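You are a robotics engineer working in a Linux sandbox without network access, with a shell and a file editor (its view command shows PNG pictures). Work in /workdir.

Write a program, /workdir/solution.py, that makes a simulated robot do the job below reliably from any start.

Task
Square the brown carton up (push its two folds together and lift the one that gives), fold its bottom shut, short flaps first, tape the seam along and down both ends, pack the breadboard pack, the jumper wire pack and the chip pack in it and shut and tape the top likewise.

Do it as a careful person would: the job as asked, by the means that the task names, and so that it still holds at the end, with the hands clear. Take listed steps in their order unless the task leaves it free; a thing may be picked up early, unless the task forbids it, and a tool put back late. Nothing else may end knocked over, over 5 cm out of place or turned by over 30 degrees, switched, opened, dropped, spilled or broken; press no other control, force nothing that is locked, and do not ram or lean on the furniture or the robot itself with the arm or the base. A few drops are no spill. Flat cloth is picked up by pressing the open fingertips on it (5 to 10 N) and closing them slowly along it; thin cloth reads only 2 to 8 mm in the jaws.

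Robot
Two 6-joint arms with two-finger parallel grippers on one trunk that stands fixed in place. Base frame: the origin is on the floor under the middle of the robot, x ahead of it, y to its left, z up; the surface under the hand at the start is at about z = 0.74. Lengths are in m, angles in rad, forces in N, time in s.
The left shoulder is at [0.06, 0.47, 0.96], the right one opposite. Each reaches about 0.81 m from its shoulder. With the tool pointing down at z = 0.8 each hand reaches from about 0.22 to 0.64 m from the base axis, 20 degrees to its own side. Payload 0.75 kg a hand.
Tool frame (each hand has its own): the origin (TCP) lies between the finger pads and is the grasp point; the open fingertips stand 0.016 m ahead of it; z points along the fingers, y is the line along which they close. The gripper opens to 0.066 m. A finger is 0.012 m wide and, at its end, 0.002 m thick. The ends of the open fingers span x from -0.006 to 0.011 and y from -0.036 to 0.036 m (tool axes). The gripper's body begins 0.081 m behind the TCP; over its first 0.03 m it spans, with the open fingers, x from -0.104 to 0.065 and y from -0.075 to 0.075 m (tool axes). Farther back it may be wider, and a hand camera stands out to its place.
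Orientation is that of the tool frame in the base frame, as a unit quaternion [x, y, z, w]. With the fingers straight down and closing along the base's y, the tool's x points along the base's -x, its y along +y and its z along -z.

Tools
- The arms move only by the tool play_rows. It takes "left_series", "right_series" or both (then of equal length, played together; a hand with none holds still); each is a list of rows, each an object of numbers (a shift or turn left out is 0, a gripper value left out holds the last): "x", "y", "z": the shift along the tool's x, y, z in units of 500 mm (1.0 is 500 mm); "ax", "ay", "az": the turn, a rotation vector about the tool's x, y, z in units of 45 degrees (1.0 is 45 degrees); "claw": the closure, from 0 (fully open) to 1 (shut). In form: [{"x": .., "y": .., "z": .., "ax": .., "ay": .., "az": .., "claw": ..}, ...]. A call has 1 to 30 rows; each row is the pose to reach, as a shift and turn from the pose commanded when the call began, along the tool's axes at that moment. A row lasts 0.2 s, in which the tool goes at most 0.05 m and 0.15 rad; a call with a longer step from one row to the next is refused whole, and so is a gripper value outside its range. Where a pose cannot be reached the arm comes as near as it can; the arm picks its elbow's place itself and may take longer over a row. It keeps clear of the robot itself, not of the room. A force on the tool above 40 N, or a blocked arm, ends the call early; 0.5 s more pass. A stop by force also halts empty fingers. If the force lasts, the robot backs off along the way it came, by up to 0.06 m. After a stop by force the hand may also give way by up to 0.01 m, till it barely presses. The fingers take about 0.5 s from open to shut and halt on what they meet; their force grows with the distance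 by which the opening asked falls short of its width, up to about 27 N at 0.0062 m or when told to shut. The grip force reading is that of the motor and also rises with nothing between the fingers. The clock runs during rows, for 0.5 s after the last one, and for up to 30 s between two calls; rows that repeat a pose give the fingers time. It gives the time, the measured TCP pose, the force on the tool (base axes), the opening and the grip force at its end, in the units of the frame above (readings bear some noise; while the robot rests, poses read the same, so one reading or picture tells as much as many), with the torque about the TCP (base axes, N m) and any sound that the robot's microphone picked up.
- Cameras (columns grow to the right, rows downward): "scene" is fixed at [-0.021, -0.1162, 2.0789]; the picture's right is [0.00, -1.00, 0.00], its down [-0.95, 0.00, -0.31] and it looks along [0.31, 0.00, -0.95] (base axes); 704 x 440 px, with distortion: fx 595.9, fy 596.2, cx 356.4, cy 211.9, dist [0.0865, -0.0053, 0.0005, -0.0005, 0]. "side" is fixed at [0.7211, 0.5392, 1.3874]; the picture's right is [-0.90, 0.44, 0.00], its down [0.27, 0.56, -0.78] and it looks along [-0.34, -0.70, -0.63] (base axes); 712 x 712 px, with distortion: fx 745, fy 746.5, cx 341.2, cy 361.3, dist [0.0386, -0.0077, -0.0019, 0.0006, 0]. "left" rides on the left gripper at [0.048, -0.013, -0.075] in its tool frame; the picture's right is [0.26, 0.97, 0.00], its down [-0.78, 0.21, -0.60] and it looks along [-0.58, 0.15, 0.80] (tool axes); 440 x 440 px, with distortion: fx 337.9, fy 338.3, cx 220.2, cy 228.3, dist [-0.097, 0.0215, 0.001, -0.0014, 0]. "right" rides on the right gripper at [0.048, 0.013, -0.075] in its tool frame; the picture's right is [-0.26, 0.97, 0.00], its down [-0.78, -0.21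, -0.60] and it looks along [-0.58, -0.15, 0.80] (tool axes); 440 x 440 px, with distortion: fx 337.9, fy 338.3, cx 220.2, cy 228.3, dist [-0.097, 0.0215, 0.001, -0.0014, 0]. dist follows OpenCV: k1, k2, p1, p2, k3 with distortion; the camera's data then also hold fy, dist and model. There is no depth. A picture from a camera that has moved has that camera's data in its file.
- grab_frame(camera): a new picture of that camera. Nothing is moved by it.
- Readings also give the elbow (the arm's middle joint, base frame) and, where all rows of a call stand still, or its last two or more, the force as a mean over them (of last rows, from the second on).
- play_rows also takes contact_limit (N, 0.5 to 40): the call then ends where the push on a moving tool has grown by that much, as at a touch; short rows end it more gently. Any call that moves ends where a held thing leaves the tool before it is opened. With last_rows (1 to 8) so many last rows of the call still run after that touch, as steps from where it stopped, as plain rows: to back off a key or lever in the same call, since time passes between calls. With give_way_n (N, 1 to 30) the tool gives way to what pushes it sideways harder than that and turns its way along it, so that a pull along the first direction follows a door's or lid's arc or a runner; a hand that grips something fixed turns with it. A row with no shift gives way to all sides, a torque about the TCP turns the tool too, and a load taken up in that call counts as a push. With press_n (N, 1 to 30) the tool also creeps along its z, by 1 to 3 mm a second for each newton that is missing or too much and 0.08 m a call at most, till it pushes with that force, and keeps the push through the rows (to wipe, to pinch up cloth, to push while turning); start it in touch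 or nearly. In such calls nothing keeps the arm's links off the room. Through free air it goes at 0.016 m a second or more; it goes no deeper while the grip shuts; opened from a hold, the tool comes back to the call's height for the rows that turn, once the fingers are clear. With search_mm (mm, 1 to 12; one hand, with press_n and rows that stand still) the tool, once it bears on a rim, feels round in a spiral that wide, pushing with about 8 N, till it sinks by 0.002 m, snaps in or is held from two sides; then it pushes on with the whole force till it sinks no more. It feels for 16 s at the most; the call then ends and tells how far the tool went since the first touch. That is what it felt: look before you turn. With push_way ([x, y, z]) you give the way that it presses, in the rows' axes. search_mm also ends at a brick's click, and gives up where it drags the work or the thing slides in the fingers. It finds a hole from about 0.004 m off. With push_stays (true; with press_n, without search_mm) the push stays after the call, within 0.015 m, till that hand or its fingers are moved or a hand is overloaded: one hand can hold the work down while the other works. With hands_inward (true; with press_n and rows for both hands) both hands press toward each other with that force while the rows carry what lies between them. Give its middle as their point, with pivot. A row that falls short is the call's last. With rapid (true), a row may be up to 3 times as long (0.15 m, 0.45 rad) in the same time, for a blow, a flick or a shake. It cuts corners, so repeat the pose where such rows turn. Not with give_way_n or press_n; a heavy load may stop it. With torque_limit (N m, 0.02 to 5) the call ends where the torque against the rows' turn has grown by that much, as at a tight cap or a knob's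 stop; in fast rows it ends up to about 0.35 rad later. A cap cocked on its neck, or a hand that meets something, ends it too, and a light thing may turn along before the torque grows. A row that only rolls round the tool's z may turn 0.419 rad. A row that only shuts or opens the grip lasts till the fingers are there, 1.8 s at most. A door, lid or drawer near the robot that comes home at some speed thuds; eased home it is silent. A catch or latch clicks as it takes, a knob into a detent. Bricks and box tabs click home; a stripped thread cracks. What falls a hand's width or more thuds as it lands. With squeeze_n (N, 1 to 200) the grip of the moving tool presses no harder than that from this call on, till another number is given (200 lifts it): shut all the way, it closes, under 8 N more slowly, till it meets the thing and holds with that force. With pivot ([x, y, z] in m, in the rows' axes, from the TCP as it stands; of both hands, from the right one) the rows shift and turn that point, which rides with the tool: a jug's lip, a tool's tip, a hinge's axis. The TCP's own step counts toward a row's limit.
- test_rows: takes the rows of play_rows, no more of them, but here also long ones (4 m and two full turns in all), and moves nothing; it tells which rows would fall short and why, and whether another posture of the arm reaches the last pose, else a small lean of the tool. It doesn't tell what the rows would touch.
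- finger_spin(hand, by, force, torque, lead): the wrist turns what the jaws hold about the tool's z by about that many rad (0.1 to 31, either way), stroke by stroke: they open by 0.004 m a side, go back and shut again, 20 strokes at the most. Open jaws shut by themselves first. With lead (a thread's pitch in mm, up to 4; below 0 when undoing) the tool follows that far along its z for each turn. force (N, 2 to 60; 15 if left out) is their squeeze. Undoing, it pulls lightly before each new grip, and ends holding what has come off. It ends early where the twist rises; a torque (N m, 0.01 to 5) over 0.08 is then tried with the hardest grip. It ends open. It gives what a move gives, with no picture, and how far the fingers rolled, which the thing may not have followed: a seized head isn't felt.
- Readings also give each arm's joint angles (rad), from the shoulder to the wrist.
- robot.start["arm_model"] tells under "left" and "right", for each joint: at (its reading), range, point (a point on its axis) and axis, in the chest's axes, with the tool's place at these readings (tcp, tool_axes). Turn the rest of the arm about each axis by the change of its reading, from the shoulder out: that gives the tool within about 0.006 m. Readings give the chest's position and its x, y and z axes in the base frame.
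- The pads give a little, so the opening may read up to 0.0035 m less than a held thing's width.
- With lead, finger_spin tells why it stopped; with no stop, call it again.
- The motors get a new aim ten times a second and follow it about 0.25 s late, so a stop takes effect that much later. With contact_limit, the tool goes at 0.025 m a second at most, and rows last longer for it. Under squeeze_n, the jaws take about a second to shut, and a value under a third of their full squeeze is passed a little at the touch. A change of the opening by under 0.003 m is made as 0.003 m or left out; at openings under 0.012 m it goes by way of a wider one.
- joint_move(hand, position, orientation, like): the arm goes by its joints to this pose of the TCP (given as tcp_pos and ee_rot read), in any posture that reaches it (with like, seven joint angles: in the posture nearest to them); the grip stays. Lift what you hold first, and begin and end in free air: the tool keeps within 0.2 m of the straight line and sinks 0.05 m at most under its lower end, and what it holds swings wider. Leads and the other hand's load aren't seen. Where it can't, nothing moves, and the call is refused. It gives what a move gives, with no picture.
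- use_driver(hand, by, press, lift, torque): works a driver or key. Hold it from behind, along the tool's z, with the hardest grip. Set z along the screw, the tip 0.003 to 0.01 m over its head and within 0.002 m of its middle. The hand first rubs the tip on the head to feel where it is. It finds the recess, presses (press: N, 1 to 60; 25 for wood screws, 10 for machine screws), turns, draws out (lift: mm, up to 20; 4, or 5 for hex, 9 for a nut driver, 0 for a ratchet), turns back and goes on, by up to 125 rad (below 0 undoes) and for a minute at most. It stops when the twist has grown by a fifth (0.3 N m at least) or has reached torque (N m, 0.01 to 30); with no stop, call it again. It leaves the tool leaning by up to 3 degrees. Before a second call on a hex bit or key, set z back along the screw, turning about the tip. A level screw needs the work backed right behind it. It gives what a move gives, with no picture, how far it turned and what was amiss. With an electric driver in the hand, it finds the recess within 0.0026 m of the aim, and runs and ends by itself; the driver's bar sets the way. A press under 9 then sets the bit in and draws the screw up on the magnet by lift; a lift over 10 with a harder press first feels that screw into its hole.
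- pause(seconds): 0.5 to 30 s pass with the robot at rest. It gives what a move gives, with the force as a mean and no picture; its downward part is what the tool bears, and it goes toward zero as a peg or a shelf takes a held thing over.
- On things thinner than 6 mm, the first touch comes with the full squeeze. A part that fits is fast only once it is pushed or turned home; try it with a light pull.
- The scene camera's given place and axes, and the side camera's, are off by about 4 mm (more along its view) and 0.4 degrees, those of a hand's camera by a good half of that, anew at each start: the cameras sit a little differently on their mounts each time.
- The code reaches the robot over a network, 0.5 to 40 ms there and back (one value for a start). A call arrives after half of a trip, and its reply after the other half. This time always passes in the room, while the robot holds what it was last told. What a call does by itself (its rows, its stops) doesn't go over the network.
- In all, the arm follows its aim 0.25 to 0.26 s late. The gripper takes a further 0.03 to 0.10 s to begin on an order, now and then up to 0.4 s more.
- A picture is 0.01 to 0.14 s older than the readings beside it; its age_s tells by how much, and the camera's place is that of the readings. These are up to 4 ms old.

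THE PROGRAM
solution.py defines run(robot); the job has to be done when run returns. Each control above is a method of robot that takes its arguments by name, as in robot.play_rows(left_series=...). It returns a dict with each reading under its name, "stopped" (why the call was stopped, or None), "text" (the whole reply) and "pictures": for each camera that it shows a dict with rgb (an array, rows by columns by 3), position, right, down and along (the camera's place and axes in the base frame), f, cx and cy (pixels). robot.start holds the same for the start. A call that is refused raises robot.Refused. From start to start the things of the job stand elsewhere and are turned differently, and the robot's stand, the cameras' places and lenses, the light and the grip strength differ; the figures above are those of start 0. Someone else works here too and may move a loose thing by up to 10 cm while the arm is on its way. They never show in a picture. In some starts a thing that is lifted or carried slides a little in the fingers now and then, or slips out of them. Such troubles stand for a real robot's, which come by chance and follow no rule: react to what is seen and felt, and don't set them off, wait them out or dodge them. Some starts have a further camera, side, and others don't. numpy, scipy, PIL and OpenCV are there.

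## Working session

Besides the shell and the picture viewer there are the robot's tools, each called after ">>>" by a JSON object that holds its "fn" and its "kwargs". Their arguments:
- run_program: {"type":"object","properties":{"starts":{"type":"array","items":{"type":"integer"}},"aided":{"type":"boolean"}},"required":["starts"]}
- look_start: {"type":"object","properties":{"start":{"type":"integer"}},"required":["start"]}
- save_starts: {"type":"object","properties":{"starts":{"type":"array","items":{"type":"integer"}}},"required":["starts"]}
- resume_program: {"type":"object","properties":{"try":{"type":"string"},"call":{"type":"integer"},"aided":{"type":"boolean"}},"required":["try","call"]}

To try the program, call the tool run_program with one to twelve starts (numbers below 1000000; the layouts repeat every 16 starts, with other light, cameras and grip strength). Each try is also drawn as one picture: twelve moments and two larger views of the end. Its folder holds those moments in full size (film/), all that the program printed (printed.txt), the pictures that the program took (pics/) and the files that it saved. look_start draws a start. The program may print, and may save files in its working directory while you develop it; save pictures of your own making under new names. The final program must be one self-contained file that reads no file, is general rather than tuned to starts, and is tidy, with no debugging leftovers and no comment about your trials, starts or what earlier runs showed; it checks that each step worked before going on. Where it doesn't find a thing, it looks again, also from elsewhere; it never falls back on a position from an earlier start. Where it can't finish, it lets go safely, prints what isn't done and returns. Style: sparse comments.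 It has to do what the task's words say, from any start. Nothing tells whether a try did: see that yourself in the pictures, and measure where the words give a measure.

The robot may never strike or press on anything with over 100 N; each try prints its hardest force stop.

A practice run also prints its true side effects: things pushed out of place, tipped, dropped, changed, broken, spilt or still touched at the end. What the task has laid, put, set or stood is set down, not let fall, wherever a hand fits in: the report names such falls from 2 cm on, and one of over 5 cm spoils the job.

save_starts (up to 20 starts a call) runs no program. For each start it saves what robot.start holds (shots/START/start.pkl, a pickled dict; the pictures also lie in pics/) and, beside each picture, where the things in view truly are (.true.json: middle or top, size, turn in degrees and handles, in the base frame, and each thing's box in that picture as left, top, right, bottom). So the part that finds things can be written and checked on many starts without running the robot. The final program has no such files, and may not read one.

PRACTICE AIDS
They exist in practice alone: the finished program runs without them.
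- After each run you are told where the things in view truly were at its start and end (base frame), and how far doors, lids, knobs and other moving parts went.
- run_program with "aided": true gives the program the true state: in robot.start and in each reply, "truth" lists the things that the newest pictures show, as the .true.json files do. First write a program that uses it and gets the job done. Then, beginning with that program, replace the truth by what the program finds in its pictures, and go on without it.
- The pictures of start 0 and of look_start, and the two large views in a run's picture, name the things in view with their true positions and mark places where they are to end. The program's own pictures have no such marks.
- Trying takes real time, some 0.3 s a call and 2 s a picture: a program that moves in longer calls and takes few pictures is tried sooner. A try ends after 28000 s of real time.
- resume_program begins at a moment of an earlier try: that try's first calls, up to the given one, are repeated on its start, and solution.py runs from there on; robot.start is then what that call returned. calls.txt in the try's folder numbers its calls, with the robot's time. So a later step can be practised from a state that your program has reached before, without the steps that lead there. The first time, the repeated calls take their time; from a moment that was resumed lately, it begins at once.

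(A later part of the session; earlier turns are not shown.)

```bash
cd /workdir; ls runs | tail -12; wc -l p/*.py
```

```text
078_start31
078_start32
079_start27
080_start27
081_start27
082_start27
083_start33
083_start34
083_start35
083_start36
083_start45
083_start46
  137 p/a_geo.py
  269 p/b_arms.py
  245 p/c_eye.py
  198 p/d_look.py
  199 p/e_packs.py
  260 p/m_job.py
   95 p/n_flaps.py
  249 p/o_tape.py
  148 p/q_job.py
  112 p/z_dev.py
 1912 total
```

```bash
cd /workdir; cat p/q_job.py; cat p/o_tape.py
```

```text
# The job

class Job(Taping):
    def retreat(self, hands=HANDS):
        """Draw the hands back from the work, and lay down what they still carry."""
        loaded = {h: holds() for h, holds in (("right", self.holds_gun), ("left", self.holds_pack)) if h in hands}
        for h in loaded:
            a = self.arm[h]
            a.relax()
            a.R = a.axes
            with suppress(Trouble):
                if not loaded[h] and 0.001 < a.width < 0.06:
                    self.go({h: (None, None, max(0.0, 0.6 - a.width / 0.066))}, hold=3)
                self.go({h: (a.at + 0.045 * (UP if a.R[2, 2] < -0.77 else -a.R[:, 2]),)}, 0.012)
                while a.at[2] < 1.0:
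                    self.go({h: (a.at + UP * 0.05,)}, 0.02)
        for h in reversed(loaded):
            a, pose = self.arm[h], GUN_HIGH if h == "right" and loaded[h] else (REST[h], DOWN)
            a.use(np.zeros(3))
            try:
                self.travel(h, a.posture(*pose))
            except self.robot.Refused:
                self.swing({h: pose})
                self.travel(h, a.posture(*pose))
        if loaded.get("left"):
            self.lay_aside()
        if loaded.get("right"):
            self.return_gun()
        self.carried = None
        self.rest(hands)

    def attempt(self, act, *arguments, hands=HANDS):
        try:
            return act(*arguments)
        except (Trouble, self.robot.Refused) as trouble:
            print(f"Trying again: {trouble}.")
        try:
            self.retreat(hands)
        except (Trouble, self.robot.Refused):
            self.retreat(hands)

    def until(self, act, done, ends, failure, tries=4):
        """Act on the carton till a look at it shows that done. ends: which way up it may be afterwards."""
        for _ in range(tries):
            self.attempt(act, self.carton)
            self.carton = self.attempt(self.find_carton, ends) or self.find_carton(ends)
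            if done(self.carton):
                return
        raise Trouble(failure)

    def prepare(self):
        for h in HANDS:
            self.travel(h, posture(h, REST[h], DOWN))
        self.calibrate()
        self.table_edge = min(-0.62, np.percentile(GRID[self.look().plan("table", TABLE)][:, 1], 0.2))

    def clear_table(self):
        """Set the packs aside on the bench, as the carton needs the table."""
        self.spots = dict(zip(reversed(PACKS), self.bench_spots()))
        self.rest()
        self.things = {name: self.search(name, partial(self.spot_pack, name), ["left"]) for name in PACKS}
        for _ in range(14):
            waiting = [pack for pack in self.things.values() if pack.ground < BENCH - 0.01]
            if not waiting:
                return self.rest()
            name = min(waiting, key=lambda pack: (self.way_aside(pack) is None, np.linalg.norm(pack.middle - SHOULDER["left"]))).name
            self.attempt(self.set_aside, name)
            self.things[name] = self.find_pack(name)
        raise Trouble("the packs could not be set aside")

    def square_up(self):
        self.carton = None
        self.until(lambda tube: self.square(), lambda tube: tube.shear > 65, ["side"], "the carton does not open", 5)

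    def stand_up(self):
        self.until(self.stand, lambda carton: carton.end == "bottom", ["side", "bottom"], "the carton does not stand up")

    def fold(self):
        self.until(self.fold_short, lambda box: min(box.flaps[1::2]) > 50, [self.carton.end], "the short flaps do not stay down")

    def seal(self, box):
        """Shut the long flaps, unless tape holds them already, and lay one strip."""
        goal = Box(box.end, *TAPE_AT)
        if box.tape[:8].sum() > 1:
            if np.linalg.norm(box.c - goal.c) > 0.02 or abs(box.yaw - goal.yaw) > 4:
                return self.slide(box, goal)
            self.hold_aside(box)
        else:
            self.fold_long(box, goal)
            self.carton = box = self.examine(goal.c[:2], goal.yaw, [box.end], ["right"])
            if min(box.flaps[::2]) < 70:
                raise Trouble("the long flaps are not held shut")
        holding = self.left.at, self.left.R
        for _ in range(5):
            if self.attempt(self.start_strip, box, hands=["right"]):
                return self.end_strip(box)
            self.hold_down(*holding)
        raise Trouble("the strip could not be begun")

    def close(self):
        self.gun_home = None
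        self.until(self.seal, lambda box: box.tape.all(), [self.carton.end], "the tape does not cover the seam and both ends", 5)
        for _ in range(3):
            if self.attempt(self.lay_out_gun, self.gun_home, self.gun_home.near):
                return self.rest()
        raise Trouble("the tape gun is not back in its place")

    def shift(self, x, y, yaw):
        end = self.carton.end
        there = lambda box: abs(box.c[1] - y) < 0.02 and abs(box.yaw - yaw) < 7
        if not there(self.carton):
            self.until(lambda box: self.slide(box, Box(end, x, y, yaw)), there, [end], "the carton does not slide")

    def turn_over(self):
        def flip(box):
            self.shift(*TURN_AT, 0)
            self.flip(self.carton)

        self.until(flip, lambda box: box.end == "top", ["top", "bottom"], "the carton does not turn over")

    def load(self):
        self.shift(*LOAD_AT)
        floor = TABLE + 2 * BOARD
        self.things["carton"] = Pack("carton", self.carton.c, self.carton.yaw, V(SHORT + 0.01, LONG + 0.01, 2 * HIGH))
        for name in PACKS:
            self.until(lambda box: self.stow(name, box, floor), lambda box: self.packed(name, box), ["top"], f"the {name} is not in the carton", 6)
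            floor += self.things.pop(name).size[2]


STEPS = (("find the carton", Job.prepare), ("clear the table", Job.clear_table), ("square the carton up", Job.square_up),
         ("stand it bottom up", Job.stand_up), ("fold the short bottom flaps", Job.fold), ("shut and tape the bottom", Job.close),
         ("turn it over", Job.turn_over), ("pack the three packs", Job.load), ("fold the short top flaps", Job.fold),
         ("shut and tape the top", Job.close))


def run(robot):
    job = Job(robot)
    for k, (_, step) in enumerate(STEPS):
        try:
            step(job)
        except Exception as trouble:
            with suppress(Trouble, robot.Refused):
                job.retreat()
            print(f"Stopped: {trouble}. Not done: {', '.join(what for what, _ in STEPS[k:])}.")
            return
    print("The carton is packed, shut and taped at both ends.")


# Handling the tape gun

GUN_TOOL = Ry(-38) @ DOWN
ROLLER, ROLLER_RADIUS = GUN_TOOL.T @ V(0.1883, -0.0327, 0.003), 0.0125
GUN_WEIGHT, GUN_HIGH = UP * 4.5, (V(0.38, -0.42, 1.06), Rz(20) @ GUN_TOOL)
GUN_AT, GUN_TURN_AT = Gun(0.46, -0.46, 10), Gun(0.45, -0.45, 25)


def off_ground(points, room):
    return (points[:, 2] > np.where(points[:, 0] < 0.195, PLATFORM, TABLE) + room).all()


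class GunHandling(Folding):
    gun_home, gun_taken = None, False

    def find_gun(self):
        """The gun, or None unless two views agree that it lies flat."""
        with suppress(Unseen):
            gun = self.search("tape gun", self.spot_gun, ["right"])
            x, y, z = gun.c - gun.W[:, 0] * 0.04
            for q in self.vantages("right", V(np.clip(x, 0.3, 0.55), max(y, -0.5), z), (0.3, 0.26))[:1]:
                self.peer("right", q)
            closer, agree = gun.refitted([self.look("right")], 0.005)
            if agree > (60 if gun.apart(closer)[0] < 0.006 else 150):
                return closer
            self.rest(["right"])

    def followed(self, poses, bend):
        """As many of the poses as the right hand can pass through, clear of the wall, the platform and the carton."""
        R, last = self.right, None
        for k, (p, axes) in enumerate(poses):
            q, points = R.posture(p, axes, bend), p + HAND_POINTS @ axes.T
            body = points[HAND_POINTS[:, 2] < -0.05]
            easy = R.margin(q) > 0.06 and q[2] > 0.5 and abs(q[3]) < 2.2 and abs(q[4]) > 0.22 and (not k or np.abs(q - last).max() < 0.8)
            clear = p[0] > 0.25 and body[:, 1].min() > self.table_edge - 0.015 and off_ground(body, 0.01)
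            if not (easy and clear) or self.carton.holds(points, 0.01).any():
                return poses[:k]
            last = q
        return poses

    def over_gun(self, gun, height):
        """The hand pitches up as far as needed to keep the wrist from going straight."""
        p, R = gun.grip()
        for pitch in np.arange(0, 1 + 400 * height):
            q = self.right.posture(p + UP * height, R @ Ry(-pitch))
            if q is None or q[4] > 0.35:
                break
        return p + UP * height, R @ Ry(-pitch)

    def can_take(self, gun):
        return len(self.followed([self.over_gun(gun, height) for height in (0.045, 0.03, 0.012, 0)], -1)) == 4

    def gun_spot(self):
        return self.gun_home if self.gun_home and self.can_take(self.gun_home) else GUN_AT

    def shut_on_gun(self, gun):
        self.go({"right": (None, None, 1)}, hold=5)
        if not 0.018 < self.right.width < 0.036:
            raise Trouble("the fingers missed the tape gun")
        self.gun_home = self.gun_home or gun

    def lay_out_gun(self, goal, good):
        """However the gun has come to rest, work it toward the goal till it lies as is good."""
        for _ in range(9):
            gun = self.find_gun() or self.find_gun()
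            if gun is None:
                self.nudge_gun()
            elif gun.side < 0:
                self.turn_gun(gun) if gun.near(GUN_TURN_AT) else self.move_gun(gun, GUN_TURN_AT)
            elif good(gun):
                return gun
            else:
                self.move_gun(gun, goal)
        raise Trouble("the tape gun does not lie as it should")

    def take_gun(self):
        gun = self.lay_out_gun(self.gun_spot(), self.can_take)
        self.swing({"right": GUN_HIGH})
        self.swing({"right": (*self.over_gun(gun, 0.045), 0)}, bend=-1)
        again, agree = gun.refitted([self.look(), self.look("right")])
        if agree < 30 or gun.apart(again)[0] > 0.006:
            raise Trouble("the tape gun has been moved")
        self.steer({"right": self.over_gun(gun, 0.012)})
        self.steer({"right": self.over_gun(gun, 0)}, step=0.006)
        self.settle(["right"], 0.001)
        self.shut_on_gun(gun)
        self.gun_taken, self.gun_width = True, self.right.width
        self.steer({"right": self.over_gun(gun, 0.045)}, brace={"right": GUN_WEIGHT})
        self.swing({"right": GUN_HIGH})
        self.right.use(ROLLER)

    def holds_gun(self):
        self.gun_taken &= self.right.width > 0.004
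        return self.gun_taken

    def return_gun(self):
        spot = self.gun_spot()
        self.right.use(np.zeros(3))
        self.swing({"right": GUN_HIGH})
        self.swing({"right": self.over_gun(spot, 0.045)}, bend=-1)
        self.steer({"right": self.over_gun(spot, 0.015)}, brace={"right": GUN_WEIGHT})
        self.steer({"right": self.over_gun(spot, 0.001)}, brace={"right": GUN_WEIGHT}, step=0.008)
        self.gun_taken = False
        self.go({"right": (None, None, 0)}, hold=3)
        self.go({"right": self.over_gun(spot, 0.045)})
        self.rest(["right"])

    def move_gun(self, gun, goal):
        """Draw the lying gun toward the goal, as far as one grasp allows."""
        if abs(gun.apart(goal)[1]) > 60:
            goal = GUN_AT
        ways = []
        for lean, pitch, spin, bend in product((0, 15, -15, 30, -30), (-10, 10, -38, -55), (0, 180), (1, -1)):
            poses = [gun.toward(goal, part).grip(0.105, pitch, lean, spin) for part in np.linspace(0, 1, 13)]
            p, R = poses[0]
            ways.append((self.followed([(p + UP * 0.04 - R[:, 2] * 0.04, R), (p + UP * 0.04, R)] + poses, bend), bend))
        poses, bend = max(ways, key=lambda way: len(way[0]))
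        if len(poses) < 5:
            return self.nudge_gun()
        self.swing({"right": (*poses[0], 0.25)}, bend=bend)
        for pose in poses[1:3]:
            self.steer({"right": pose}, step=0.01)
        self.shut_on_gun(gun)
        self.go({"right": [(p + UP * 0.002, R) for p, R in poses[3:]]}, 0.012)
        self.steer({"right": ()})
        self.go({"right": (None, None, 0.25)}, hold=3)
        self.go({"right": (self.right.at + UP * 0.04,)}, 0.015)
        self.rest(["right"])

    def turn_gun(self, gun):
        """Lift the gun by its tail till it hangs, spin it round, and lay it down nose first."""
        (tail, R), ahead = gun.grip(0.165, 0, 0, 180), gun.W[:, 0]
        arc = lambda angle: tail + 0.28 * (UP * sin(angle) + ahead * (1 - cos(angle)))
        self.swing({"right": (tail + UP * 0.05, R, 0.25)})
        self.steer({"right": (tail + UP * 0.012,)})
        self.steer({"right": (tail,)}, step=0.006)
        self.shut_on_gun(gun)
        self.go({"right": [(arc(20),), (arc(40),), (arc(55),), (arc(55) + UP * 0.08,)]}, 0.015)
        self.swing({"right": (self.right.at, gun.W @ DOWN)})
        self.go({"right": (None, gun.W @ Ry(-45) @ DOWN)})
        self.go({"right": [(arc(angle), gun.W @ Ry(-0.8 * angle) @ DOWN) for angle in (55, 40, 20, 2)]}, 0.015)
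        self.go({"right": (None, None, 0.25)}, hold=3)
        self.go({"right": (tail + UP * 0.08,)})
        self.rest(["right"])

    def nudge_gun(self):
        """Feel along the line of sight for the gun's roll, press on it and draw it aside, so that it falls flat."""
        self.rest(["right"])
        roll, ray, handle = self.search("tape gun", self.spot_roll, ["right"])
        toward, across = capped((GUN_AT.c - roll) * (1, 1, 0) / 0.1, 1), np.cross(UP, handle)
        aside = unit(toward + across * np.copysign(1, across @ toward))
        line = [roll + UP * 0.03 + ray * (z - roll[2] - 0.03) / ray[2] for z in np.arange(1.04, 0.765, -0.02)]
        passed = lambda R, way: self.followed([(p - R[:, 2] * 0.016, R) for p in way], 1)
        R = max((Rx(lean) @ Ry(pitch) @ DOWN @ Rz(spin) for lean, pitch, spin in product((0, -15, -30, -45), (-10, -30), (0, 90, -90))),
                key=lambda R: len(passed(R, line)))
        last = len(passed(R, line)) - 1
        if last < 4:
            raise Trouble("the tape gun is out of reach")
        first = 6 * (last > 8)
        self.right.use(V(0, 0, 0.016))
        self.swing({"right": (line[0], R, 1)})
        self.steer({"right": (line[first],)})
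        self.feel(["right"], ray, 4.0, np.linalg.norm(line[last] - line[first]), 0.005)
        way = [self.right.pos + aside * 0.02 * k for k in range(5)]
        for p in way[:len(passed(R, way))]:
            self.steer({"right": (p,)}, {"right": -UP * 8}, step=0.008, by_force=False)
        self.right.relax()
        self.go({"right": (V(*self.right.at[:2], 1.04),)})
        self.rest(["right"])


# Taping

WALL, TAPE_AT = ENDS + ROLLER_RADIUS, V(0.34, -0.135, 38)


class Taping(GunHandling):
    def roller_pose(self, box, u, z, lean):
        """The gun over the seam, leaning back by `lean` or as far as there is room; z counts from the shut flaps."""
        at, R = box.at(u, 0.003 * (u > 0.08), z + 0.002), box.W @ np.column_stack([-UP, -Y, -X]) @ Rz(lean) @ GUN_TOOL
        q, points = self.right.posture(at - R @ ROLLER, R, -1), at + (HAND_POINTS - ROLLER) @ R.T
        if lean > 50 and not (self.right.margin(q) > 0.1 and q[2] > 0.55 and off_ground(points, 0.012)):
            return self.roller_pose(box, u, z, lean - 2)
        return at, R

    def roll(self, box, u, z, lean, ahead=0.0, down=0.0, step=0.008):
        """Move the roller, pressing with these forces; tells whether the tape was heard to take.
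        A gun that pries the jaws apart has its roller off its place, which is made up for."""
        before, (at, R) = self.heard.count("rip"), self.roller_pose(box, u, z, lean)
        pried = np.clip(self.right.width - self.gun_width, 0, 0.0025)
        at = at + pried * (5 * box.v + 11 * (box.u if down else UP))
        self.steer({"right": (at, R)}, brace={"right": GUN_WEIGHT + box.u * ahead - UP * down}, step=step)
        if not self.holds_gun():
            raise Trouble("the tape gun has slipped out")
        return self.heard.count("rip") > before

    def run_wall(self, box, side, lean, heights):
        """Press on an end wall till the tape is heard to take, and roll along it."""
        for depth in np.arange(-0.002, 0.011, 0.002):
            if self.roll(box, side * (WALL - depth), heights[0], lean, -side * 4.5):
                break
        for z in heights[1:]:
            self.roll(box, side * (WALL - depth - 0.001), z, lean, -side * 4.5)

    def hold_aside(self, box):
        """The left hand leaves the seam and holds the carton by the far flap."""
        L = self.left
        L.relax()
        self.go({"left": [(L.at + UP * 0.012,), (L.at + UP * 0.03 + box.u * 0.06,)]}, 0.012)
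        L.use(V(0.011, 0, 0.016))
        spot = box.at(0.05, 0.05, 0.005)
        self.swing({"left": (spot + UP * 0.03, box.W @ Rz(-65) @ leaning("left", 45) @ Rz(90), 1)})
        self.steer({"left": (spot + UP * 0.006,)})
        self.steer({"left": (spot,)}, {"left": -UP * 16}, by_force=False)

    def start_strip(self, box):
        """Fetch the gun and run the tape up the right end. The gun points at the wall, so that it can't pry the jaws."""
        self.take_gun()
        self.swing({"right": self.roller_pose(box, -WALL - 0.04, 0.07, -45)})
        self.roll(box, -WALL - 0.025, -0.047, -52, step=0.02)
        self.roll(box, -WALL - 0.008, -0.047, -52)
        self.run_wall(box, -1, -52, (-0.046, -0.034, -0.02, -0.006))
        return True

    def end_strip(self, box):
        """Run the tape along the seam and down the left end, cut it, and put the gun back."""
        L = self.left
        self.roll(box, -WALL, 0.024, -28)
        self.bend_over("right", *self.roller_pose(box, 0.004 - ENDS, 0.026, 20), -1)
        self.roll(box, 0.008 - ENDS, 0.022, 19)
        self.roll(box, 0.008 - ENDS, ROLLER_RADIUS, 18, 1, 6)
        self.roll(box, -0.045, ROLLER_RADIUS, 14, 1, 7)
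        self.hold_aside(box)
        self.roll(box, 0.03, ROLLER_RADIUS, 12, 2, 7)
        self.roll(box, ENDS - 0.008, ROLLER_RADIUS, 14, 2, 7)
        self.roll(box, WALL - 0.004, 0.016, 50)
        self.roll(box, WALL + 0.004, -0.004, 82)
        self.roll(box, WALL + 0.004, -0.008, 82)
        self.run_wall(box, 1, 82, (-0.01, -0.02, -0.032, -0.046))
        self.roll(box, WALL + 0.014, -0.038, 66)
        for z, lean, step in ((-0.02, 54, 0.006), (0.02, 36, 0.009), (0.07, 15, 0.012)):
            self.roll(box, WALL + 0.028, z, lean, step=step)
        self.roll(box, -0.04, 0.1, 15, step=0.025)
        L.relax()
        self.go({"left": [(L.at + UP * 0.015,), (L.at + UP * 0.05 + box.u * 0.09 + box.v * 0.07,)]}, 0.015)
        self.rest(["left"])
        self.return_gun()
```

```bash
cd /workdir; cat p/a_geo.py p/b_arms.py
```

```text
import copy
import math
from contextlib import suppress
from functools import partial
from itertools import product

import cv2
import numpy as np
from scipy import ndimage
from scipy.spatial import KDTree
from scipy.spatial.transform import Rotation as Rot

HANDS = ("left", "right")
SIDE = {"left": 1.0, "right": -1.0}
TABLE, BENCH, PLATFORM = 0.74, 0.8, 0.83
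DOWN = np.diag([-1.0, 1.0, -1.0])


def V(*a):
    return np.array(a, float)


X, Y, UP = V(1, 0, 0), V(0, 1, 0), V(0, 0, 1)


def unit(v):
    return np.asarray(v, float) / np.linalg.norm(v)


def rv(v):
    return Rot.from_rotvec(v).as_matrix()


def rlog(R):
    return Rot.from_matrix(R).as_rotvec()


def turn(axis, a):
    c, s = math.cos(a), math.sin(a)
    if axis == 0:
        return np.array([[1, 0, 0], [0, c, -s], [0, s, c]])
    if axis == 1:
        return np.array([[c, 0, s], [0, 1, 0], [-s, 0, c]])
    return np.array([[c, -s, 0], [s, c, 0], [0, 0, 1]])


def Rx(deg):
    return turn(0, math.radians(deg))


def Ry(deg):
    return turn(1, math.radians(deg))


def Rz(deg):
    return turn(2, math.radians(deg))


def cos(deg):
    return math.cos(math.radians(deg))


def sin(deg):
    return math.sin(math.radians(deg))


def tan(deg):
    return math.tan(math.radians(deg))


def frame(z, y):
    z = unit(z)
    y = unit(y - z * np.dot(y, z))
    return np.column_stack([np.cross(y, z), y, z])


def leaning(h, tilt):
    """The hand points down and leans out to its own side."""
    return Rx(-SIDE[h] * tilt) @ DOWN


# Arm kinematics

SHOULDER = {"left": V(0.06, 0.47, 0.96), "right": V(0.06, -0.47, 0.96)}
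UPPER, BENT, FORE, HAND, REACH = math.hypot(0.3, 0.06), math.atan2(0.06, 0.3), 0.3, 0.2, 0.599
LIMITS = np.array([[-3.05, 3.05], [-1.81, 1.22], [0.04, 3.1], [-3.05, 3.05], [-1.83, 2.19], [-3.05, 3.05]])
TOOL0 = np.array([[0, 0, 1.0], [0, 1, 0], [-1, 0, 0]])


def joints_of(reply, h):
    q, s = reply[h + "_joint angles"], -SIDE[h]
    return V(s * q[0], q[1], q[3], s * q[4], q[5], s * q[6])


def chain(h, q):
    """The joints' axes, points on them, and the tool's pose."""
    R1 = turn(2, q[0])
    elbow = SHOULDER[h] + R1 @ turn(1, q[1]) @ V(0.06, 0, 0.3)
    R3 = R1 @ turn(1, q[1] + q[2] - math.pi / 2)
    wrist = elbow + R3[:, 0] * FORE
    R4 = R3 @ turn(0, q[3])
    R = R4 @ turn(1, q[4]) @ turn(0, q[5]) @ TOOL0
    axes = np.array([UP, R1[:, 1], R1[:, 1], R3[:, 0], R4[:, 1], R[:, 2]])
    points = np.array([SHOULDER[h], SHOULDER[h], elbow, wrist, wrist, wrist])
    return axes, points, wrist + R[:, 2] * HAND, R


def fk(h, q):
    return chain(h, q)[2:]


def postures(h, p, R):
    w = p - R[:, 2] * HAND - SHOULDER[h]
    r, d = math.hypot(w[0], w[1]), np.linalg.norm(w)
    if not 0.1 < d < UPPER + FORE - 1e-4:
        return []
    q1 = math.atan2(w[1], w[0])
    q2 = math.atan2(r, w[2]) - math.acos((UPPER ** 2 + d * d - FORE ** 2) / (2 * UPPER * d)) - BENT
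    q3 = math.acos((d * d - UPPER ** 2 - FORE ** 2) / (2 * UPPER * FORE)) + BENT
    M = (turn(2, q1) @ turn(1, q2 + q3 - math.pi / 2)).T @ R @ TOOL0.T
    return [V(q1, q2, q3, math.atan2(s * M[1, 0], -s * M[2, 0]), s * math.acos(np.clip(M[0, 0], -1, 1)),
              math.atan2(s * M[0, 1], s * M[0, 2])) for s in (1, -1)]


def ik(h, p, R, near):
    return min(postures(h, p, R), key=lambda q: np.abs(q - near).sum(), default=None)


def posture(h, p, R, bend=1):
    """The joint angles for a pose, with the wrist bent to the given side."""
    return next((q for q in postures(h, p, R) if q[4] * bend > 0), None)


def margin(q):
    return -9.0 if q is None else float(min((q - LIMITS[:, 0]).min(), (LIMITS[:, 1] - q).min()))


# Moving the arms

SAG = V(0, -0.0135, -0.0095, 0, 0, 0)
RUB = 0.85 * V(0.0027, 0.0115, 0.0095, 0.0035, 0.0035, 0.003)
STIFF = V(70, 225, 225, 70, 130, 9)


class Trouble(Exception):
    pass


class Unseen(Trouble):
    pass


def capped(v, most):
    return v * min(1.0, most / max(np.linalg.norm(v), 1e-9))


class Arm:
    """What one arm is to do: its point `tip` (tool axes) belongs at `at`, turned as `R`, and pushes with `press`.
    `lead` and `twist` are small corrections learnt from the readings."""

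    def __init__(self, side, reply):
        self.side = side
        self.offsets, self.base, self.tip = np.zeros(6), np.zeros(3), np.zeros(3)
        self.read(reply)
        self.restart(self.q)

    def restart(self, q):
        self.goal, self.drift = q, np.zeros(6)
        self.cmd, self.aim = fk(self.side, q - self.offsets), self.fk(q)
        self.at, self.R = self.aim[0] + self.aim[1] @ self.tip, self.aim[1]
        self.lead, self.twist, self.press, self.pressed = np.zeros((4, 3))
        self.yields = False

    def read(self, reply):
        h = self.side
        told = joints_of(reply, h)
        self.q = told + self.offsets
        self.tcp, self.axes = self.fk(self.q)
        self.tcp = self.tcp + reply[h + "_tcp_pos"] - fk(h, told)[0]
        self.push = -V(*reply[h + "_contact_force"])
        self.width, self.grip = reply[h + "_width"], reply[h + "_grip_force"]

    def fk(self, q):
        p, R = fk(self.side, q)
        return p + self.base, R

    def posture(self, p, R, bend=1):
        return posture(self.side, p - self.base, R, bend)

    def margin(self, q):
        return -9.0 if q is None else min(margin(q), margin(q - self.offsets))

    @property
    def pos(self):
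        return self.tcp + self.axes @ self.tip

    def use(self, tip):
        self.at = self.at + self.R @ (tip - self.tip)
        self.lead = self.lead + (rv(self.twist) - np.eye(3)) @ self.R @ (tip - self.tip)
        self.tip = tip

    def pose(self):
        """The TCP's pose; where the arm is too short, the hand leans toward the shoulder."""
        at, R = self.at + self.lead, rv(self.twist) @ self.R
        for _ in range(50):
            hand = R @ (self.tip + UP * HAND)
            back = SHOULDER[self.side] + self.base - at + hand
            if np.linalg.norm(back) < REACH:
                break
            R = rv(unit(np.cross(back, hand)) * 0.005) @ R
        return at - R @ self.tip, R

    def sweep(self, q0, q1, n):
        """Postures from q0 to q1 in which the tool doesn't dip; the wrist skips its straight position in one step."""
        lowest, straight, way = min(fk(self.side, q)[0][2] for q in (q0, q1)), self.offsets[4], [q0]
        for q in np.linspace(q0, q1, n + 1)[1:]:
            p, R = fk(self.side, q)
            raised = ik(self.side, V(*p[:2], max(p[2], lowest)), R, q)
            q = q if raised is None else np.r_[raised[:3], q[3:]]
            bent = np.copysign(0.065, q[4] - straight)
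            q[4] = straight + max(q[4] - straight, bent, key=abs)
            if bent * (way[-1][4] - straight) < 0:
                way += [np.r_[way[-1][:4], straight + side * bent, way[-1][5]] for side in (-1, 1)]
            way.append(q)
        return way[1:]

    def holding(self, q, at):
        """The posture with the wrist of q that has the tip at this place."""
        for _ in range(6):
            axes, points, p, R = chain(self.side, q)
            tip = p + R @ self.tip
            q = q + np.r_[np.linalg.solve(np.cross(axes, tip - points)[:3].T, at - self.base - tip), 0, 0, 0]
        return q

    def order(self, p, R, press):
        """The command that brings the soft joints to this pose against sag, friction and the push."""
        q = ik(self.side, p - self.base, R, self.goal)
        if self.margin(q) < 0.03 or np.abs(q - self.goal).max() > 0.9:
            raise Trouble(f"the {self.side} arm cannot reach {np.round(p, 3)}")
        self.drift = np.clip(self.drift + (q - self.goal) / 0.002, -1, 1)
        self.goal, self.aim, self.pressed = q, (p, R), press
        axes, points = chain(self.side, q)[:2]
        bend = np.cross(axes, p - self.base + R @ self.tip - points) @ press / STIFF
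        return fk(self.side, q - self.offsets + SAG + RUB * self.drift + bend)

    def trim(self, by_force=True, gain=0.7, most=0.007):
        """Correct by the last reading: by the place, and along the push by the force."""
        miss, along = self.at - self.pos, np.zeros(3)
        if self.yields:
            way = unit(self.press)
            lack = ((self.pressed - self.push) @ way) * (0.0017 - 0.0011 * way[2] ** 2) * by_force
            along = way * np.clip(self.lead @ way + gain * np.clip(lack, -0.012, 0.012), -0.03, 0.03)
            self.lead, miss = self.lead - way * (self.lead @ way), miss - way * (miss @ way)
        self.lead = along + capped(self.lead + gain * miss, most)
        self.twist = capped(self.twist + gain * rlog(self.R @ self.axes.T), 0.04)

    def rebase(self):
        """Take the place reached as the aim, with the command unchanged."""
        self.lead, self.at = self.lead + self.at - self.pos, self.pos

    def relax(self):
        self.at = self.pos
        self.lead, self.twist, self.press = np.zeros((3, 3))


class Arms:
    def __init__(self, robot):
        self.robot = robot
        self.arm = {h: Arm(h, robot.start) for h in HANDS}
        self.left, self.right = self.arm["left"], self.arm["right"]
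        self.heard = ""

    def take(self, reply):
        self.reply = reply
        self.heard += reply.get("heard") or ""
        for a in self.arm.values():
            a.read(reply)

    def play(self, paths, **options):
        """paths: hand -> one (position, axes, claw) for each row."""
        n = max(map(len, paths.values()))
        trial = {h: copy.copy(self.arm[h]) for h in paths}
        orders = {h: [] for h in paths}
        for k in range(n):
            legs, parts = {}, 1
            for h, a in trial.items():
                p, R, claw = paths[h][min(k, len(paths[h]) - 1)]
                (p0, R0), a.cmd = a.cmd, a.order(p, R, a.pressed + (a.press - a.pressed) / min(n - k, max(3 - k, 1)))
                legs[h] = (p0, R0, a.cmd[0] - p0, rlog(R0.T @ a.cmd[1]), claw)
                parts = max(parts, math.ceil(np.linalg.norm(legs[h][2]) / 0.048), math.ceil(np.linalg.norm(legs[h][3]) / 0.145))
            for h, (p0, R0, shift, spin, claw) in legs.items():
                orders[h] += [(p0 + shift * s, R0 @ rv(spin * s), claw) for s in np.arange(1, parts + 1) / parts]
        n = max(map(len, orders.values()))
        for i in range(0, n, 30):
            series = {}
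            for h, path in orders.items():
                a = self.arm[h]
                p0, R0 = a.cmd
                rows = series[h + "_series"] = []
                for p, R, claw in path[i:i + 30]:
                    step = np.r_[R0.T @ (p - p0) / 0.5, rlog(R0.T @ R) / (math.pi / 4)]
                    rows.append(dict(zip(("x", "y", "z", "ax", "ay", "az"), map(float, step))))
                    if claw is not None:
                        rows[-1]["claw"] = float(claw)
                a.cmd, a.goal, a.aim, a.drift, a.pressed = (p, R), trial[h].goal, trial[h].aim, trial[h].drift, trial[h].pressed
            self.take(self.robot.play_rows(**series, **options))
            if self.reply["stopped"] or "out of reach" in self.reply["text"]:
                for h in HANDS if self.reply["stopped"] else paths:
                    self.arm[h].restart(self.arm[h].q)
                raise Trouble(f"a move was stopped: {self.reply['stopped'] or 'out of reach'}")
        for h in paths:
            a = self.arm[h]
            if np.abs(a.q - a.goal).max() > 1:
                a.restart(a.q)
                raise Trouble(f"the {h} arm did not follow")

    def go(self, ways, step=0.035, hold=0, **options):
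        """ways: hand -> waypoint or list of them, each (place, axes, claw); None keeps. Hands go in step."""
        ways = {h: w if isinstance(w, list) else [w] for h, w in ways.items()}
        paths = {h: [] for h in ways}
        last = {h: self.arm[h].aim for h in ways}
        for k in range(max(map(len, ways.values()))):
            legs, n = {}, 1
            for h, way in ways.items():
                a = self.arm[h]
                at, R, claw = (*way[min(k, len(way) - 1)], None, None, None)[:3]
                a.at, a.R = a.at if at is None else at, a.R if R is None else R
                (p0, R0), (p1, R1) = last[h], a.pose()
                legs[h] = (p0 + R0 @ a.tip, p1 + R1 @ a.tip, R0, rlog(R0.T @ R1), claw)
                far = max(np.linalg.norm(p1 - p0), np.linalg.norm(legs[h][1] - legs[h][0]))
                n = max(n, math.ceil(far / step), math.ceil(np.linalg.norm(legs[h][3]) / min(0.11, 6 * step)))
                last[h] = (p1, R1)
            for h, (t0, t1, R0, spin, claw) in legs.items():
                for s in np.arange(1, n + 1) / n:
                    R = R0 @ rv(spin * s)
                    paths[h].append((t0 + (t1 - t0) * s - R @ self.arm[h].tip, R, claw))
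        self.play({h: path + path[-1:] * hold for h, path in paths.items()}, **options)

    def steer(self, ways, push={}, brace={}, step=0.02, by_force=True, **options):
        """Like go, after a correction by the last reading. push: hand -> force that it is to keep up,
        brace: hand -> force that it is to bear in its place."""
        for h in ways:
            a = self.arm[h]
            a.press, a.yields = push.get(h, brace.get(h, np.zeros(3))), h in push
            a.trim(by_force)
        self.go(ways, step, **options)

    def settle(self, hands=HANDS, within=0.0015, push={}, tries=4):
        for _ in range(tries):
            off = []
            for h in hands:
                a = self.arm[h]
                miss = a.at - a.pos
                if h in push:
                    way = unit(push[h])
                    miss += way * ((np.linalg.norm(push[h]) - a.push @ way) * 0.0008 - miss @ way)
                off.append(np.linalg.norm(miss))
            if max(off) < within:
                return
            self.steer({h: () for h in hands}, push)

    def feel(self, hands, way=-UP, force=5.0, far=0.04, step=0.003):
        """Creep on till each hand bears on something; gives the places, None for no touch."""
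        rest = {h: self.arm[h].push @ way for h in hands}
        found = {}
        for _ in range(math.ceil(far / step)):
            self.go({h: (self.arm[h].at + way * step,) for h in hands if h not in found})
            found.update({h: self.arm[h].pos for h in hands if h not in found and self.arm[h].push @ way > rest[h] + force})
            if len(found) == len(hands):
                break
        return {h: found.get(h) for h in hands}

    def swing(self, goals, hold=0, bend=1):
        """Go by the joints through free air. goals: hand -> (place, axes, claw)."""
        spans, n = {}, 1
        for h, goal in goals.items():
            a = self.arm[h]
            a.relax()
            a.at, a.R, claw = (*goal, None)[:3]
            q1 = a.posture(*a.pose(), bend)
            if a.margin(q1) < 0.03:
                raise Trouble(f"the {h} arm cannot reach {np.round(a.at, 3)}")
            q0 = a.goal
            spans[h] = (q0, q1, claw)
            poses = [fk(h, q0 + (q1 - q0) * s) for s in np.linspace(0, 1, 21)]
            for (p0, R0), (p1, R1) in zip(poses, poses[1:]):
                n = max(n, math.ceil(20 * np.linalg.norm(p1 - p0) / 0.04), math.ceil(20 * np.linalg.norm(rlog(R0.T @ R1)) / 0.12))
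        paths = {h: [(*self.arm[h].fk(q), claw) for q in self.arm[h].sweep(q0, q1, n)] for h, (q0, q1, claw) in spans.items()}
        self.play({h: path + path[-1:] * hold for h, path in paths.items()})

    def bend_over(self, h, at, R, bend):
        """Bend the wrist over to its other side, while the tip goes straight to its new place."""
        a = self.arm[h]
        way = a.sweep(a.goal, a.posture(at - R @ a.tip, R, bend), 16)
        self.play({h: [(*a.fk(a.holding(q, tip)), None) for q, tip in zip(way, np.linspace(a.at, at, len(way)))]})
        a.at, a.R = at, R

    def travel(self, h, q):
        """A joint move, which also sets the commanded pose anew."""
        a, s = self.arm[h], -SIDE[h]
        told = q - a.offsets
        p, R = fk(h, told)
        like = V(s * told[0], told[1], 0, told[2], s * told[3], told[4], s * told[5])
        self.take(self.robot.joint_move(hand=h, position=p.tolist(), orientation=Rot.from_matrix(R).as_quat().tolist(),
                                        like=like.tolist()))
        a.restart(q)
```

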